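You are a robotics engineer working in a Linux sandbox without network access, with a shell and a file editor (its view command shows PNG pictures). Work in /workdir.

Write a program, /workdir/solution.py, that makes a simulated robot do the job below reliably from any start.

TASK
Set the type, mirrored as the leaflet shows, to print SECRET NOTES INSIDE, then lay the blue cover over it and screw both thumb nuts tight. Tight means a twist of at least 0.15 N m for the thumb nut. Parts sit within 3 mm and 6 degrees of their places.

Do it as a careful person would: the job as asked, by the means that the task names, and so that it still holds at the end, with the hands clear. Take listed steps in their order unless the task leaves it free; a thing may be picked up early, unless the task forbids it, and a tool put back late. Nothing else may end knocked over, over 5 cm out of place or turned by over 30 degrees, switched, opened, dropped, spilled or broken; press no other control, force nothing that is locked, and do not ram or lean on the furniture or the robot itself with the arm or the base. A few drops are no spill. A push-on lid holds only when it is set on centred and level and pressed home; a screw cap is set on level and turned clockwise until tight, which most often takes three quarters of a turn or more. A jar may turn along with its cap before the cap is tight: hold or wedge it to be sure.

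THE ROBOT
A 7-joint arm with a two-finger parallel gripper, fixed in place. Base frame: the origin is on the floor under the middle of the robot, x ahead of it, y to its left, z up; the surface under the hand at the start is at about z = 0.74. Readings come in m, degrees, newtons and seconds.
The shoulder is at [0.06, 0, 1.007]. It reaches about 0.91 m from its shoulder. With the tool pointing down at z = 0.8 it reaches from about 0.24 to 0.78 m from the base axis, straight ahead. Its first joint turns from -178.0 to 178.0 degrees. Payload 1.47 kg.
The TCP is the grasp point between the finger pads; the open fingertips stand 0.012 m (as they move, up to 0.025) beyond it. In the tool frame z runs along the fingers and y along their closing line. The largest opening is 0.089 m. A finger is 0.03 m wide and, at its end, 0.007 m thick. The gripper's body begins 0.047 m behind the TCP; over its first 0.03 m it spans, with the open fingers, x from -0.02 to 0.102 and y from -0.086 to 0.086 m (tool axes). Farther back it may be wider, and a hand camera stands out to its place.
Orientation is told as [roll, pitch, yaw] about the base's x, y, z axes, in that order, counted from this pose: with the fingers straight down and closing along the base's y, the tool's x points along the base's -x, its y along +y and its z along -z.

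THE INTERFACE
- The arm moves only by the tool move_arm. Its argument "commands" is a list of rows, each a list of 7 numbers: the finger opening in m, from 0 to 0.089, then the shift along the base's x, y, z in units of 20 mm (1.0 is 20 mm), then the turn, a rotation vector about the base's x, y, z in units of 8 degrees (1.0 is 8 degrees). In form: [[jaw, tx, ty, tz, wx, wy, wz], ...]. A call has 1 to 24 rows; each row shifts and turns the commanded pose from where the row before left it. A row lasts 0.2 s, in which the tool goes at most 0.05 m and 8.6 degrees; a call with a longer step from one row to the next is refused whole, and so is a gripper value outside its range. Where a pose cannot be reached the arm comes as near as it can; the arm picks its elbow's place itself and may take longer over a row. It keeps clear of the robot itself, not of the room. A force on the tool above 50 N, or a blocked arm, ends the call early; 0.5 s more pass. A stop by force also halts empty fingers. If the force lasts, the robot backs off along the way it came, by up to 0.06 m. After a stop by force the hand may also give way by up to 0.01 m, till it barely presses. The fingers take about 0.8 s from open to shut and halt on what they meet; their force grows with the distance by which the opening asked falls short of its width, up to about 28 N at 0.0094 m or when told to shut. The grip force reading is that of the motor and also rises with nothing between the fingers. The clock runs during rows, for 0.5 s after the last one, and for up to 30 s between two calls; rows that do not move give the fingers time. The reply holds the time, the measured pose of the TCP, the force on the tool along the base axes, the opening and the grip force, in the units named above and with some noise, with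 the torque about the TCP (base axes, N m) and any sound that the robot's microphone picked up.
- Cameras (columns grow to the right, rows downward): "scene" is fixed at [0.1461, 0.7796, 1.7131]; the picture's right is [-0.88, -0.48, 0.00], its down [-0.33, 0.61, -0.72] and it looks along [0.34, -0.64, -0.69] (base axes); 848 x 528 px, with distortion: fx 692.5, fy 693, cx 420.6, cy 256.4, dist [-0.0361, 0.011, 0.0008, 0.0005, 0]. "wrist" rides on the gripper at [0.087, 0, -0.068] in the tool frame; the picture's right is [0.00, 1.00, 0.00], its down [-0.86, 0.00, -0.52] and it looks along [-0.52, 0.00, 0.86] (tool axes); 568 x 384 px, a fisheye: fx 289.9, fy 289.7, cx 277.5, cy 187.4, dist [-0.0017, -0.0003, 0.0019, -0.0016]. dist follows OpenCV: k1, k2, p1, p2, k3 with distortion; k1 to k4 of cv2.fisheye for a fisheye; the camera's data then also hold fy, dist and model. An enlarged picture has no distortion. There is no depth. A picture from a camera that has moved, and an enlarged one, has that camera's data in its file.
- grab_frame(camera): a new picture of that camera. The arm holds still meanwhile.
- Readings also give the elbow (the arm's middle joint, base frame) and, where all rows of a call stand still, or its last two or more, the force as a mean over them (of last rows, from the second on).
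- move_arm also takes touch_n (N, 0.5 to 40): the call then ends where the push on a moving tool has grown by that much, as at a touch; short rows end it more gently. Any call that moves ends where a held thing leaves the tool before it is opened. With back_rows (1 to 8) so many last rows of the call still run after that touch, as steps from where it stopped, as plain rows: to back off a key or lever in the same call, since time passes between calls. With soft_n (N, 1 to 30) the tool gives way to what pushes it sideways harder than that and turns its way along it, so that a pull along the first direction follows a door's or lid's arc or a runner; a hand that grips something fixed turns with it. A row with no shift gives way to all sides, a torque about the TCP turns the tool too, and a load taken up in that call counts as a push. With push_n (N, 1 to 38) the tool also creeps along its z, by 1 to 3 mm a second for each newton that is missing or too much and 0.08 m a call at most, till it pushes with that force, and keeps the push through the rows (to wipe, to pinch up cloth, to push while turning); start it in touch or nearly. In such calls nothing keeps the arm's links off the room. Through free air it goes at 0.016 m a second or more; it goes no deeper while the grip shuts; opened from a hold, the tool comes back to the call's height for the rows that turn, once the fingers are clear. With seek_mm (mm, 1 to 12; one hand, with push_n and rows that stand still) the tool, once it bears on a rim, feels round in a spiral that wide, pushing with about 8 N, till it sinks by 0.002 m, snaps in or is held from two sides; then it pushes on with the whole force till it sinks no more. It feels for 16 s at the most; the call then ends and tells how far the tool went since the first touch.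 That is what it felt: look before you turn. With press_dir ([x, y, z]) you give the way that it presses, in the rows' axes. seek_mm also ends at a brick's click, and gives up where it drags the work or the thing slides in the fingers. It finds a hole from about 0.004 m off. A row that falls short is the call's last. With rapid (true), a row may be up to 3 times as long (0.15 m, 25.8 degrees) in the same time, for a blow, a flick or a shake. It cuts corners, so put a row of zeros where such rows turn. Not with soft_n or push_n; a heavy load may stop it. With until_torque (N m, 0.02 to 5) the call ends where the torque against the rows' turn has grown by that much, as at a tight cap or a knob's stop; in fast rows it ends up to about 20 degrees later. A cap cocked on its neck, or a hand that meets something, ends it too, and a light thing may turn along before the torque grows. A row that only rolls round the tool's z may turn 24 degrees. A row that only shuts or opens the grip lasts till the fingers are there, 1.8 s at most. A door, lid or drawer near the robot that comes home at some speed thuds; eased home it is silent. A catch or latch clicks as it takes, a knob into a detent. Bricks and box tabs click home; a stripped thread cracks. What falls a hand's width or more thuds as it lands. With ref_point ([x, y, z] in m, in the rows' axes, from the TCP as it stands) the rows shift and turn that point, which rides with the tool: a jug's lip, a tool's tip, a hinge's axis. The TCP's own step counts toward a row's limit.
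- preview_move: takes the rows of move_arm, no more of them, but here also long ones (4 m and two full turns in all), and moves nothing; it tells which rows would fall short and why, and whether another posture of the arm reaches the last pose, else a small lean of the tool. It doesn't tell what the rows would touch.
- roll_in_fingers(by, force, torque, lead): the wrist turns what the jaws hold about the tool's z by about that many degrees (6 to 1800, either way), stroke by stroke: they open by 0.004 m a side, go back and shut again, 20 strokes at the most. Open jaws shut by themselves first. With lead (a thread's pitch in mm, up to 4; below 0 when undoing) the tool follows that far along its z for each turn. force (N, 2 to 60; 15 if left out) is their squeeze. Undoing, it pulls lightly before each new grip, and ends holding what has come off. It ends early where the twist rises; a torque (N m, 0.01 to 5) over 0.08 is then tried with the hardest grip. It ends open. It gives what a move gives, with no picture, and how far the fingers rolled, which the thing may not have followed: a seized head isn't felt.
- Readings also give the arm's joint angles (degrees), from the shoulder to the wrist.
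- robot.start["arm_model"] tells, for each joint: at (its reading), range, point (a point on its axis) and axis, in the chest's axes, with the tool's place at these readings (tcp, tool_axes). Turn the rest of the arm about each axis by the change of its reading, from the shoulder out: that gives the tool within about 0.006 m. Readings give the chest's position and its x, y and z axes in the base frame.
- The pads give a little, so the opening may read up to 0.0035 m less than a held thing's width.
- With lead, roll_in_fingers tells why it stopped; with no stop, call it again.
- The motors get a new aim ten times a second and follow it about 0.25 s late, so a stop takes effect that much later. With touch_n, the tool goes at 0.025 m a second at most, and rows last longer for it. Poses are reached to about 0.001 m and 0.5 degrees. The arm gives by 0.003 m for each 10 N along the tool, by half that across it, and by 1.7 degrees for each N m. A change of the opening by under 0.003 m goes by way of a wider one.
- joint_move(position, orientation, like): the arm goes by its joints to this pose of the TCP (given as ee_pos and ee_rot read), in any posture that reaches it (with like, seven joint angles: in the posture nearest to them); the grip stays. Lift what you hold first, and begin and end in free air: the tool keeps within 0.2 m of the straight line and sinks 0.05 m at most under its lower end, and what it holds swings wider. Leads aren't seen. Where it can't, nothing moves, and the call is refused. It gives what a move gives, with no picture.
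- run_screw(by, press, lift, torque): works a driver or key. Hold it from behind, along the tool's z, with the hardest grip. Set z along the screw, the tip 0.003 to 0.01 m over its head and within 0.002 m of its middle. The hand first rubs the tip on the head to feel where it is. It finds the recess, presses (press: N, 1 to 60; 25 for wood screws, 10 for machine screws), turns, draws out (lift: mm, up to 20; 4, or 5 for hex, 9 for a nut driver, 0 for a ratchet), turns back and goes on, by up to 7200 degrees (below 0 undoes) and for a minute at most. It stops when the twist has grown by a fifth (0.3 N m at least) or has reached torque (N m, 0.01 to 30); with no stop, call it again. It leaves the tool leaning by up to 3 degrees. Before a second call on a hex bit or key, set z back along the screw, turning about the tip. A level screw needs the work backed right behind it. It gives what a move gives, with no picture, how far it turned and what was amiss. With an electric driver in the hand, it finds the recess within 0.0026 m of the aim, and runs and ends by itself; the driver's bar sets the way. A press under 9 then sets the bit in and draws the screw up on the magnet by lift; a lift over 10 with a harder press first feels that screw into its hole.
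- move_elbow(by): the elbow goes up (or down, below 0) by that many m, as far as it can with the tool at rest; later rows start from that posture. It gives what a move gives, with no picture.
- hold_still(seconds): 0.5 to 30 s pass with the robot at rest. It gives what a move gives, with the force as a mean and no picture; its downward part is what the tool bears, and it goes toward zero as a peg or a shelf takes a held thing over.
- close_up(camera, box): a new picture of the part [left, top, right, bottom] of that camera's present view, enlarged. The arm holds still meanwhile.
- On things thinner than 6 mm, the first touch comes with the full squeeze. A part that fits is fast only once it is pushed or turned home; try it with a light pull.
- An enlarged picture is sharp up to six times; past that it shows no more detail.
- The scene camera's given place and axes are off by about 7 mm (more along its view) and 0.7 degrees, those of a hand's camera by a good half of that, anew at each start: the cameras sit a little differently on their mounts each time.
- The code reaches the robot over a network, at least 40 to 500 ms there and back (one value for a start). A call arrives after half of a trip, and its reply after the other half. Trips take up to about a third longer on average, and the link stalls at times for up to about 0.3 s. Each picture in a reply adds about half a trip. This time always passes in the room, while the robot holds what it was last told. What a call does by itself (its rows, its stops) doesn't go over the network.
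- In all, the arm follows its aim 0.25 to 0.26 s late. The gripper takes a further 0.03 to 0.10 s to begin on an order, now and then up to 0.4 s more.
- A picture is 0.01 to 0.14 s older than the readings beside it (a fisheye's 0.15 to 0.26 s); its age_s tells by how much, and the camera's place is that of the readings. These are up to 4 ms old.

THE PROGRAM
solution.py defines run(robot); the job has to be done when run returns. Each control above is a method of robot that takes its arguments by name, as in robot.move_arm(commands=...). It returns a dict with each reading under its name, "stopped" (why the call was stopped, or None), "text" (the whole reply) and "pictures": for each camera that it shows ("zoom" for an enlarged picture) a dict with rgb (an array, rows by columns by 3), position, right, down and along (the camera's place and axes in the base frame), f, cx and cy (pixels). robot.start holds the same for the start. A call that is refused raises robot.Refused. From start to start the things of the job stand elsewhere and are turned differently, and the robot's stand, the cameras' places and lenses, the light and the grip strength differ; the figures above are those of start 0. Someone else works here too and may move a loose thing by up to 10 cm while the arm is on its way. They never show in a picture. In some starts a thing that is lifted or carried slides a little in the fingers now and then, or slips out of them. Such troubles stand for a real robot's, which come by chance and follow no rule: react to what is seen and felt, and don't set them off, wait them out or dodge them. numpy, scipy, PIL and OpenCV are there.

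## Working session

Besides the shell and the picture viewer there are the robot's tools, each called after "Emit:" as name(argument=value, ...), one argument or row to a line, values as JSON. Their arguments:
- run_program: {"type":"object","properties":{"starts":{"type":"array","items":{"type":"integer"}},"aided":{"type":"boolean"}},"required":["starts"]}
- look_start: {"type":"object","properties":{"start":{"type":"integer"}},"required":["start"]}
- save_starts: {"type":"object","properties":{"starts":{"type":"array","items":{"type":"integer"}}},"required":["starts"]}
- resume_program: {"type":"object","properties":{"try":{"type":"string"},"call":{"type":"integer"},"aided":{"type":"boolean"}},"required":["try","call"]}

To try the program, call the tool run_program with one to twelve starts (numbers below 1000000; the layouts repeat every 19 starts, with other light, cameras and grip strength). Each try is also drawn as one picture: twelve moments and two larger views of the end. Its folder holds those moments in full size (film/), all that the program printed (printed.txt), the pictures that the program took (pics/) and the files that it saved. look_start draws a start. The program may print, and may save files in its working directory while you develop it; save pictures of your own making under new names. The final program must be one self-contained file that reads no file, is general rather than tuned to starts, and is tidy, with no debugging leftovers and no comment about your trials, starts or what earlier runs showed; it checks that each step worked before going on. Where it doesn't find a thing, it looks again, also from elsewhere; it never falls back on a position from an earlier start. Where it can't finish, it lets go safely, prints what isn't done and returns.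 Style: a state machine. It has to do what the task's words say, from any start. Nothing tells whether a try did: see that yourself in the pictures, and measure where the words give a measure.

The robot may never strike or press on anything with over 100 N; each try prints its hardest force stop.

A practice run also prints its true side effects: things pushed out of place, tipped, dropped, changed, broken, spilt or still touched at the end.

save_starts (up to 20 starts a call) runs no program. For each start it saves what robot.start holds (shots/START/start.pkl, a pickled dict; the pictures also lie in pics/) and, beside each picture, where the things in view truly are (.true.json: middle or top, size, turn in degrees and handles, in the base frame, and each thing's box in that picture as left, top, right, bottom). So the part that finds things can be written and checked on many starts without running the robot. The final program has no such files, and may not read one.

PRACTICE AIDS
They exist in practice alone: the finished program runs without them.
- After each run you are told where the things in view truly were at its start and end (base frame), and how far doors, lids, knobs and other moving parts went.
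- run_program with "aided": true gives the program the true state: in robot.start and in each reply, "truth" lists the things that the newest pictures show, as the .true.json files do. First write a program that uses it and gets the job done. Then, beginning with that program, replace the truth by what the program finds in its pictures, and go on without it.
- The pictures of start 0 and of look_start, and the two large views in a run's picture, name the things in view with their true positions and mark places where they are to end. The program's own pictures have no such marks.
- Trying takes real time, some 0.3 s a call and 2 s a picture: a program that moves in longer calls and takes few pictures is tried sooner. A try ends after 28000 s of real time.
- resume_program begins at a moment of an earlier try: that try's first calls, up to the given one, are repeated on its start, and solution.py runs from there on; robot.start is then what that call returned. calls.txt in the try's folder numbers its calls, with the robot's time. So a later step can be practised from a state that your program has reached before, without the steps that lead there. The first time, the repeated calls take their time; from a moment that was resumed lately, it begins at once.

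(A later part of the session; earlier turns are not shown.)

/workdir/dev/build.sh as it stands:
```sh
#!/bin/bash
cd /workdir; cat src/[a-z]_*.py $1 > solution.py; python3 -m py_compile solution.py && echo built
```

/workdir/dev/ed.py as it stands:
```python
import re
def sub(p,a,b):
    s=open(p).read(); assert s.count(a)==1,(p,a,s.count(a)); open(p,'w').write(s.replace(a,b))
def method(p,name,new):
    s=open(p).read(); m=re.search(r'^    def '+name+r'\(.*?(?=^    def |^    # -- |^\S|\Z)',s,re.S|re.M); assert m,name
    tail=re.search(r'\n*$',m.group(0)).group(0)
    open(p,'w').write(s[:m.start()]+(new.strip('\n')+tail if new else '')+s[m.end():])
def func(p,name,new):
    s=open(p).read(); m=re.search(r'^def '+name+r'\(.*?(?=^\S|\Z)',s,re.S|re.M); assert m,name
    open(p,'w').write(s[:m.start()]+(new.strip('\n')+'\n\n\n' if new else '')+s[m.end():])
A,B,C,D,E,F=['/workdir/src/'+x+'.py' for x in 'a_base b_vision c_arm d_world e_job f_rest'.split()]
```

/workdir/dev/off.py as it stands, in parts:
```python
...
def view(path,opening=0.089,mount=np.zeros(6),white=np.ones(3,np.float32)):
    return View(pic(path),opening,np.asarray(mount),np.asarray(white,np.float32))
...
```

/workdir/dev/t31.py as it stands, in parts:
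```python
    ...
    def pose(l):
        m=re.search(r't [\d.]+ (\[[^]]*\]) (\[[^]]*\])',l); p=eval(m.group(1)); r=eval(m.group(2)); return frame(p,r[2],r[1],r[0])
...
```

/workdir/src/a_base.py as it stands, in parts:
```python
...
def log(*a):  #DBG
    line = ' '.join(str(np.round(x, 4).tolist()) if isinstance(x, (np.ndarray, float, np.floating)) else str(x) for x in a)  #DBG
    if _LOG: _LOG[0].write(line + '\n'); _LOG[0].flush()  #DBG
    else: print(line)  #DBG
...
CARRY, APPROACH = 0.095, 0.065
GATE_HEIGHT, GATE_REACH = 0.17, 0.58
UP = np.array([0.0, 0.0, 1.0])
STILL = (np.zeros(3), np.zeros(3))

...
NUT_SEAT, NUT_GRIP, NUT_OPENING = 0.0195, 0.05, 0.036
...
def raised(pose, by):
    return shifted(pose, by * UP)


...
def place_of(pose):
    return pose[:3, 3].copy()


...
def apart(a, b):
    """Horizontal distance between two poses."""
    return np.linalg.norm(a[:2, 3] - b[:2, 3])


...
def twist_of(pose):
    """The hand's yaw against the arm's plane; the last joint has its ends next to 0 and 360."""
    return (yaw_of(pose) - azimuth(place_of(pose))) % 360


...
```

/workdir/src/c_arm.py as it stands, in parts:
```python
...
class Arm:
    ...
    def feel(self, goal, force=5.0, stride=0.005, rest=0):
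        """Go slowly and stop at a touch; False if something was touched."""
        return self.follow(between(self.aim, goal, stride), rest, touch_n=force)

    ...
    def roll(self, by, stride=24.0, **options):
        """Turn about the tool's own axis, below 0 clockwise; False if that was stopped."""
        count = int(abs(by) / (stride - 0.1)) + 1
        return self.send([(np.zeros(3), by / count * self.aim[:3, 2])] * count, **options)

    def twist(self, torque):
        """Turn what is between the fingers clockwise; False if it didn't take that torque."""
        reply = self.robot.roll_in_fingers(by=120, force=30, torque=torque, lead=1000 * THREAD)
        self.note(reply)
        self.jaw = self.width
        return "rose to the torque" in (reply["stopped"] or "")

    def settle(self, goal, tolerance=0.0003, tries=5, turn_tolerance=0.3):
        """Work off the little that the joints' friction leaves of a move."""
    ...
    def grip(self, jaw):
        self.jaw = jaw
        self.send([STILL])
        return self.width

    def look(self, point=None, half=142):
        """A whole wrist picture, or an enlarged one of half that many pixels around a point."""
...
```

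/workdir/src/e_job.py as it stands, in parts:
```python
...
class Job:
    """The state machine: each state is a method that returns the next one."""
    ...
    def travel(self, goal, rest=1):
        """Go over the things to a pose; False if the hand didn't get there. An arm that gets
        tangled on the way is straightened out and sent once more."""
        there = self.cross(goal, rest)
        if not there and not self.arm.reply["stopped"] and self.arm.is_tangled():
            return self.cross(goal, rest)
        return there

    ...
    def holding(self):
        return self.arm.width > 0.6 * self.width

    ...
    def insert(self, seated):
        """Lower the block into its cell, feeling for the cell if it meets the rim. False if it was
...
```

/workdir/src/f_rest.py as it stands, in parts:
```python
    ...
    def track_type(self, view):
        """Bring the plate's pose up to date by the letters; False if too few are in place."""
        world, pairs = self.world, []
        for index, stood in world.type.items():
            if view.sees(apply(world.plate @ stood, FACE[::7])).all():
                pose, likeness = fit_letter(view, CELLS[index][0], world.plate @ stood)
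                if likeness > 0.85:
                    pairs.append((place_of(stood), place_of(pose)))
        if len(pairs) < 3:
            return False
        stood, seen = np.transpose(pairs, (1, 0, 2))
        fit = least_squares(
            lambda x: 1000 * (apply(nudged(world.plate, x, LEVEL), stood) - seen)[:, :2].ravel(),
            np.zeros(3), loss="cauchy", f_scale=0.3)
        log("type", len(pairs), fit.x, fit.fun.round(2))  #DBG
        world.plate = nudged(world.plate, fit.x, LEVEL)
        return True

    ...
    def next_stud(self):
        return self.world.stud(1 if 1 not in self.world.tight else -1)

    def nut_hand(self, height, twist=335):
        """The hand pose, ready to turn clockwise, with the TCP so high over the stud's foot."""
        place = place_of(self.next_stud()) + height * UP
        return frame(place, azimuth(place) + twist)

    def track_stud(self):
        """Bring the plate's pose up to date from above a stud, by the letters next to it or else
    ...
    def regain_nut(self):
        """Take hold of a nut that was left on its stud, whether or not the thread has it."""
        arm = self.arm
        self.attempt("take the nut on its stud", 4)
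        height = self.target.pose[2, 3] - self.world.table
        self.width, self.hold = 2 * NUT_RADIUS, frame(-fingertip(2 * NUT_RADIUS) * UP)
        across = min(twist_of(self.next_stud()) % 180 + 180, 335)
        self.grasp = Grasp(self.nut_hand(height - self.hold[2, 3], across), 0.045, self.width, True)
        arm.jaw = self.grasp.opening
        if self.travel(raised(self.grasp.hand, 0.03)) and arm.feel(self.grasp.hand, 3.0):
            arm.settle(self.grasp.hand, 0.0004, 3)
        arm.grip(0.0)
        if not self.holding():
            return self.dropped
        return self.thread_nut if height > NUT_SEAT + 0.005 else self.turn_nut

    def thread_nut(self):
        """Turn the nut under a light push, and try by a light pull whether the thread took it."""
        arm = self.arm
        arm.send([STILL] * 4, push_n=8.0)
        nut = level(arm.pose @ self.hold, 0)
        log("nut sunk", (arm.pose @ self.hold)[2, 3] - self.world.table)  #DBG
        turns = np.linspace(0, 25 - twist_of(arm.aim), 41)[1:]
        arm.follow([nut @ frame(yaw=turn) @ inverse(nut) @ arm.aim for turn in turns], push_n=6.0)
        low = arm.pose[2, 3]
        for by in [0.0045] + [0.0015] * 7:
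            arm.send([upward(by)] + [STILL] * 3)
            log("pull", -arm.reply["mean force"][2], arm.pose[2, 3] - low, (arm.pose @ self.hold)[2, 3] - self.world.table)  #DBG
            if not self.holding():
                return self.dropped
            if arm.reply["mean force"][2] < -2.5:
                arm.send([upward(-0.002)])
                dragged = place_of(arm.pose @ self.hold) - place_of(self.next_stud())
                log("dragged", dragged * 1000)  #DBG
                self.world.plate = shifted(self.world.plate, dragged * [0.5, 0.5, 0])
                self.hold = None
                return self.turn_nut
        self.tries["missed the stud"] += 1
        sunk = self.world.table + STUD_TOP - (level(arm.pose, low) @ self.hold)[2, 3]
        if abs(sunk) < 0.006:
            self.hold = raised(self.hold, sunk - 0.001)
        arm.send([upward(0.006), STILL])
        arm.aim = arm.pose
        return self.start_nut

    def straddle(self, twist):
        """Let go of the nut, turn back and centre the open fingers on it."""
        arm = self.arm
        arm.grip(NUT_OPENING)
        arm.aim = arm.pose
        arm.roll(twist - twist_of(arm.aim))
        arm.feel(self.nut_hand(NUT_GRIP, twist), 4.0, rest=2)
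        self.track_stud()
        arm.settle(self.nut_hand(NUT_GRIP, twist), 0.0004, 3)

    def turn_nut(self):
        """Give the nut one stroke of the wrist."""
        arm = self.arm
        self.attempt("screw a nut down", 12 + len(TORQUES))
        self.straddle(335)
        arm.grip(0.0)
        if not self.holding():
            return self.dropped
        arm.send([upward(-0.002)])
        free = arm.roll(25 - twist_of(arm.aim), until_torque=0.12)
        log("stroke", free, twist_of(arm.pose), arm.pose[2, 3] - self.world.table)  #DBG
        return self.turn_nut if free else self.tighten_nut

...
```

Emit:
run_program(
  starts=[61,65,54,39,68,69],
)

```text
start 61: the program ran to its end; ended at 1339 s after 677 calls; force stops 0; side effects: none; picture: runs/043_start61/film.png
truly, at the start (base frame, m): type block middle [0.521, 0.106, 0.756], turned -166.0 degrees; type block middle [0.355, -0.271, 0.756], turned 32.0 degrees; type block middle [0.366, 0.202, 0.756], turned 131.0 degrees; type block middle [0.428, -0.407, 0.756], turned -26.0 degrees; type block middle [0.505, -0.26, 0.756], turned 60.0 degrees; type block middle [0.428, 0.026, 0.756], turned 44.0 degrees; type block middle [0.737, -0.304, 0.756], turned -5.0 degrees; type block middle [0.606, -0.236, 0.756], turned -10.0 degrees; type block middle [0.634, 0.114, 0.756], turned 157.0 degrees; type block middle [0.488, 0.284, 0.756], turned -65.0 degrees; type block middle [0.575, -0.429, 0.756], turned -63.0 degrees; type block middle [0.417, -0.102, 0.756], turned 17.0 degrees; type block middle [0.651, -0.33, 0.756], turned 132.0 degrees; type block middle [0.419, -0.047, 0.756], turned 115.0 degrees; type block middle [0.528, 0.222, 0.756], turned -84.0 degrees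; type block middle [0.646, 0.214, 0.756], turned -17.0 degrees
truly, at the end (base frame, m): type block middle [0.518, -0.027, 0.764], turned -89.0 degrees; type block middle [0.518, -0.05, 0.764], turned -90.0 degrees; type block middle [0.555, -0.082, 0.764], turned -89.0 degrees; type block middle [0.555, -0.06, 0.764], turned -90.0 degrees; type block middle [0.555, -0.104, 0.764], turned -89.0 degrees; type block middle [0.555, -0.017, 0.764], turned -90.0 degrees; type block middle [0.482, -0.105, 0.764], turned 90.0 degrees; type block middle [0.518, -0.093, 0.764], turned 91.0 degrees; type block middle [0.518, -0.071, 0.764], turned -89.0 degrees; type block middle [0.481, -0.016, 0.764], turned -90.0 degrees; type block middle [0.481, -0.083, 0.764], turned -90.0 degrees; type block middle [0.482, -0.126, 0.764], turned -90.0 degrees; type block middle [0.518, -0.115, 0.764], turned -89.0 degrees; type block middle [0.556, -0.126, 0.764], turned -90.0 degrees; type block middle [0.481, -0.06, 0.764], turned 90.0 degrees; type block middle [0.481, -0.039, 0.764], turned -90.0 degrees
The type is set, the cover lies on it and both thumb nuts are tight.

start 65: the program ran to its end; ended at 1368 s after 827 calls; force stops 0; side effects: none; picture: runs/043_start65/film.png
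truly, at the start (base frame, m): type block middle [0.576, -0.263, 0.756], turned -92.0 degrees; type block middle [0.386, 0.02, 0.756], turned 41.0 degrees; type block middle [0.531, -0.184, 0.756], turned 66.0 degrees; type block middle [0.698, -0.184, 0.756], turned -22.0 degrees; type block middle [0.429, -0.161, 0.756], turned 75.0 degrees; type block middle [0.492, 0.167, 0.756], turned -99.0 degrees; type block middle [0.484, -0.046, 0.756], turned -73.0 degrees; type block middle [0.552, -0.306, 0.756], turned 147.0 degrees; type block middle [0.772, 0.221, 0.756], turned 81.0 degrees; type block middle [0.657, -0.253, 0.756], turned -79.0 degrees; type block middle [0.483, -0.183, 0.756], turned -58.0 degrees; type block middle [0.615, 0.267, 0.756], turned -39.0 degrees; type block middle [0.762, -0.191, 0.756], turned 59.0 degrees; type block middle [0.621, 0.136, 0.756], turned -9.0 degrees; type block middle [0.69, 0.271, 0.756], turned 150.0 degrees; type block middle [0.497, 0.255, 0.756], turned 131.0 degrees
truly, at the end (base frame, m): type block middle [0.532, -0.031, 0.764], turned -91.0 degrees; type block middle [0.606, 0.011, 0.764], turned -91.0 degrees; type block middle [0.605, -0.033, 0.764], turned -91.0 degrees; type block middle [0.606, -0.011, 0.764], turned -91.0 degrees; type block middle [0.569, 0.001, 0.764], turned -91.0 degrees; type block middle [0.606, 0.033, 0.764], turned -91.0 degrees; type block middle [0.568, -0.065, 0.764], turned -90.0 degrees; type block middle [0.568, -0.043, 0.764], turned -91.0 degrees; type block middle [0.569, -0.021, 0.764], turned -91.0 degrees; type block middle [0.533, 0.035, 0.764], turned -90.0 degrees; type block middle [0.569, 0.023, 0.764], turned -91.0 degrees; type block middle [0.531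, -0.075, 0.764], turned 89.0 degrees; type block middle [0.531, -0.053, 0.764], turned -90.0 degrees; type block middle [0.605, -0.076, 0.764], turned -91.0 degrees; type block middle [0.532, -0.009, 0.764], turned -91.0 degrees; type block middle [0.532, 0.012, 0.764], turned -91.0 degrees
The type is set, the cover lies on it and both thumb nuts are tight.

start 54: the program ran to its end; ended at 1555 s after 751 calls; force stops 0; side effects: none; picture: runs/043_start54/film.png
truly, at the start (base frame, m): type block middle [0.448, -0.03, 0.756], turned 33.0 degrees; type block middle [0.612, -0.224, 0.756], turned 149.0 degrees; type block middle [0.782, 0.191, 0.756], turned -178.0 degrees; type block middle [0.417, -0.162, 0.756], turned 69.0 degrees; type block middle [0.405, -0.1, 0.756], turned 125.0 degrees; type block middle [0.561, 0.214, 0.756], turned -142.0 degrees; type block middle [0.575, -0.331, 0.756], turned -179.0 degrees; type block middle [0.399, -0.335, 0.756], turned -20.0 degrees; type block middle [0.672, 0.163, 0.756], turned -94.0 degrees; type block middle [0.457, 0.184, 0.756], turned -136.0 degrees; type block middle [0.452, -0.377, 0.756], turned 120.0 degrees; type block middle [0.483, 0.129, 0.756], turned 61.0 degrees; type block middle [0.629, -0.354, 0.756], turned -88.0 degrees; type block middle [0.86, 0.164, 0.756], turned -72.0 degrees; type block middle [0.651, 0.31, 0.756], turned -8.0 degrees; type block middle [0.752, 0.072, 0.756], turned 96.0 degrees
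truly, at the end (base frame, m): type block middle [0.605, -0.125, 0.764], turned -89.0 degrees; type block middle [0.529, -0.016, 0.764], turned -89.0 degrees; type block middle [0.604, -0.081, 0.764], turned -89.0 degrees; type block middle [0.604, -0.059, 0.764], turned -89.0 degrees; type block middle [0.604, -0.103, 0.764], turned -89.0 degrees; type block middle [0.567, -0.071, 0.764], turned -89.0 degrees; type block middle [0.53, -0.104, 0.764], turned 91.0 degrees; type block middle [0.567, -0.093, 0.764], turned 91.0 degrees; type block middle [0.603, -0.015, 0.764], turned -89.0 degrees; type block middle [0.603, -0.037, 0.764], turned -89.0 degrees; type block middle [0.566, -0.027, 0.764], turned -89.0 degrees; type block middle [0.531, -0.126, 0.764], turned -89.0 degrees; type block middle [0.567, -0.114, 0.764], turned 91.0 degrees; type block middle [0.53, -0.082, 0.764], turned -89.0 degrees; type block middle [0.53, -0.06, 0.764], turned -89.0 degrees; type block middle [0.529, -0.038, 0.764], turned -89.0 degrees
The type is set, the cover lies on it and both thumb nuts are tight.

start 39: the program ran to its end; ended at 1307 s after 711 calls; force stops 0; side effects: none; picture: runs/043_start39/film.png
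truly, at the start (base frame, m): type block middle [0.404, 0.146, 0.756], turned 100.0 degrees; type block middle [0.438, -0.154, 0.756], turned -156.0 degrees; type block middle [0.759, 0.241, 0.756], turned 105.0 degrees; type block middle [0.548, -0.144, 0.756], turned -85.0 degrees; type block middle [0.594, -0.118, 0.756], turned -54.0 degrees; type block middle [0.543, 0.409, 0.756], turned -39.0 degrees; type block middle [0.377, -0.135, 0.756], turned -151.0 degrees; type block middle [0.655, -0.111, 0.756], turned -17.0 degrees; type block middle [0.496, 0.365, 0.756], turned -31.0 degrees; type block middle [0.768, 0.297, 0.756], turned -72.0 degrees; type block middle [0.766, -0.167, 0.756], turned 56.0 degrees; type block middle [0.402, -0.072, 0.756], turned -94.0 degrees; type block middle [0.741, -0.088, 0.756], turned 2.0 degrees; type block middle [0.433, 0.251, 0.756], turned -111.0 degrees; type block middle [0.65, 0.432, 0.756], turned -128.0 degrees; type block middle [0.429, 0.194, 0.756], turned 41.0 degrees
truly, at the end (base frame, m): type block middle [0.604, 0.022, 0.764], turned -90.0 degrees; type block middle [0.566, 0.098, 0.764], turned -90.0 degrees; type block middle [0.603, 0.066, 0.764], turned -90.0 degrees; type block middle [0.603, 0.088, 0.764], turned -90.0 degrees; type block middle [0.603, 0.11, 0.764], turned -90.0 degrees; type block middle [0.566, 0.077, 0.764], turned -90.0 degrees; type block middle [0.53, 0.043, 0.764], turned 90.0 degrees; type block middle [0.566, 0.055, 0.764], turned 91.0 degrees; type block middle [0.603, 0.132, 0.764], turned -89.0 degrees; type block middle [0.529, 0.131, 0.764], turned -89.0 degrees; type block middle [0.529, 0.065, 0.764], turned -90.0 degrees; type block middle [0.53, 0.021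, 0.764], turned 91.0 degrees; type block middle [0.567, 0.033, 0.764], turned 91.0 degrees; type block middle [0.566, 0.12, 0.764], turned -90.0 degrees; type block middle [0.529, 0.087, 0.764], turned -89.0 degrees; type block middle [0.529, 0.109, 0.764], turned -89.0 degrees
The type is set, the cover lies on it and both thumb nuts are tight.

start 68: the program ran to its end; ended at 1251 s after 719 calls; force stops 0; side effects: none; picture: runs/043_start68/film.png
truly, at the start (base frame, m): type block middle [0.734, -0.233, 0.756], turned 121.0 degrees; type block middle [0.738, -0.133, 0.756], turned -120.0 degrees; type block middle [0.506, 0.178, 0.756], turned -147.0 degrees; type block middle [0.465, -0.262, 0.756], turned 160.0 degrees; type block middle [0.796, 0.144, 0.756], turned -75.0 degrees; type block middle [0.609, 0.31, 0.756], turned -2.0 degrees; type block middle [0.533, -0.169, 0.756], turned 128.0 degrees; type block middle [0.621, -0.182, 0.756], turned 74.0 degrees; type block middle [0.409, 0.049, 0.756], turned -62.0 degrees; type block middle [0.402, 0.322, 0.756], turned -165.0 degrees; type block middle [0.383, -0.09, 0.756], turned 75.0 degrees; type block middle [0.517, 0.263, 0.756], turned -37.0 degrees; type block middle [0.475, 0.086, 0.756], turned -12.0 degrees; type block middle [0.459, 0.375, 0.756], turned -66.0 degrees; type block middle [0.625, 0.399, 0.756], turned 40.0 degrees; type block middle [0.458, 0.162, 0.756], turned -160.0 degrees
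truly, at the end (base frame, m): type block middle [0.53, 0.018, 0.764], turned -91.0 degrees; type block middle [0.604, -0.004, 0.764], turned -91.0 degrees; type block middle [0.604, 0.018, 0.764], turned -91.0 degrees; type block middle [0.604, 0.04, 0.764], turned -91.0 degrees; type block middle [0.531, 0.084, 0.764], turned -90.0 degrees; type block middle [0.567, 0.029, 0.764], turned -91.0 degrees; type block middle [0.53, -0.004, 0.764], turned -91.0 degrees; type block middle [0.567, 0.007, 0.764], turned -91.0 degrees; type block middle [0.605, 0.084, 0.764], turned -90.0 degrees; type block middle [0.568, 0.051, 0.764], turned -90.0 degrees; type block middle [0.604, -0.026, 0.764], turned -90.0 degrees; type block middle [0.53, -0.026, 0.764], turned 90.0 degrees; type block middle [0.567, -0.015, 0.764], turned 90.0 degrees; type block middle [0.568, 0.073, 0.764], turned -90.0 degrees; type block middle [0.531, 0.04, 0.764], turned 90.0 degrees; type block middle [0.531, 0.062, 0.764], turned -90.0 degrees
The type is set, the cover lies on it and both thumb nuts are tight.

start 69: the program ran to its end; ended at 1342 s after 716 calls; force stops 0; side effects: none; picture: runs/043_start69/film.png
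truly, at the start (base frame, m): type block middle [0.804, 0.069, 0.756], turned -161.0 degrees; type block middle [0.603, -0.211, 0.756], turned 116.0 degrees; type block middle [0.542, 0.365, 0.756], turned 148.0 degrees; type block middle [0.696, -0.242, 0.756], turned 40.0 degrees; type block middle [0.37, -0.097, 0.756], turned 7.0 degrees; type block middle [0.686, 0.257, 0.756], turned 47.0 degrees; type block middle [0.478, -0.006, 0.756], turned -44.0 degrees; type block middle [0.536, -0.291, 0.756], turned -86.0 degrees; type block middle [0.408, 0.134, 0.756], turned -35.0 degrees; type block middle [0.466, 0.065, 0.756], turned -57.0 degrees; type block middle [0.792, -0.195, 0.756], turned -166.0 degrees; type block middle [0.701, 0.145, 0.756], turned 149.0 degrees; type block middle [0.733, -0.182, 0.756], turned -82.0 degrees; type block middle [0.81, 0.138, 0.756], turned 80.0 degrees; type block middle [0.669, 0.208, 0.756], turned 81.0 degrees; type block middle [0.42, 0.007, 0.756], turned 143.0 degrees
truly, at the end (base frame, m): type block middle [0.604, -0.075, 0.764], turned -91.0 degrees; type block middle [0.567, 0.001, 0.764], turned -90.0 degrees; type block middle [0.604, -0.032, 0.764], turned -90.0 degrees; type block middle [0.604, -0.01, 0.764], turned -90.0 degrees; type block middle [0.531, 0.035, 0.764], turned -90.0 degrees; type block middle [0.567, -0.02, 0.764], turned -90.0 degrees; type block middle [0.567, -0.064, 0.764], turned 89.0 degrees; type block middle [0.567, -0.042, 0.764], turned 90.0 degrees; type block middle [0.605, 0.034, 0.764], turned -91.0 degrees; type block middle [0.604, -0.054, 0.764], turned -91.0 degrees; type block middle [0.568, 0.023, 0.764], turned -90.0 degrees; type block middle [0.53, -0.075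, 0.764], turned -90.0 degrees; type block middle [0.53, -0.053, 0.764], turned 90.0 degrees; type block middle [0.53, -0.031, 0.764], turned -91.0 degrees; type block middle [0.53, -0.009, 0.764], turned -91.0 degrees; type block middle [0.53, 0.013, 0.764], turned -90.0 degrees
The type is set, the cover lies on it and both thumb nuts are tight.
```

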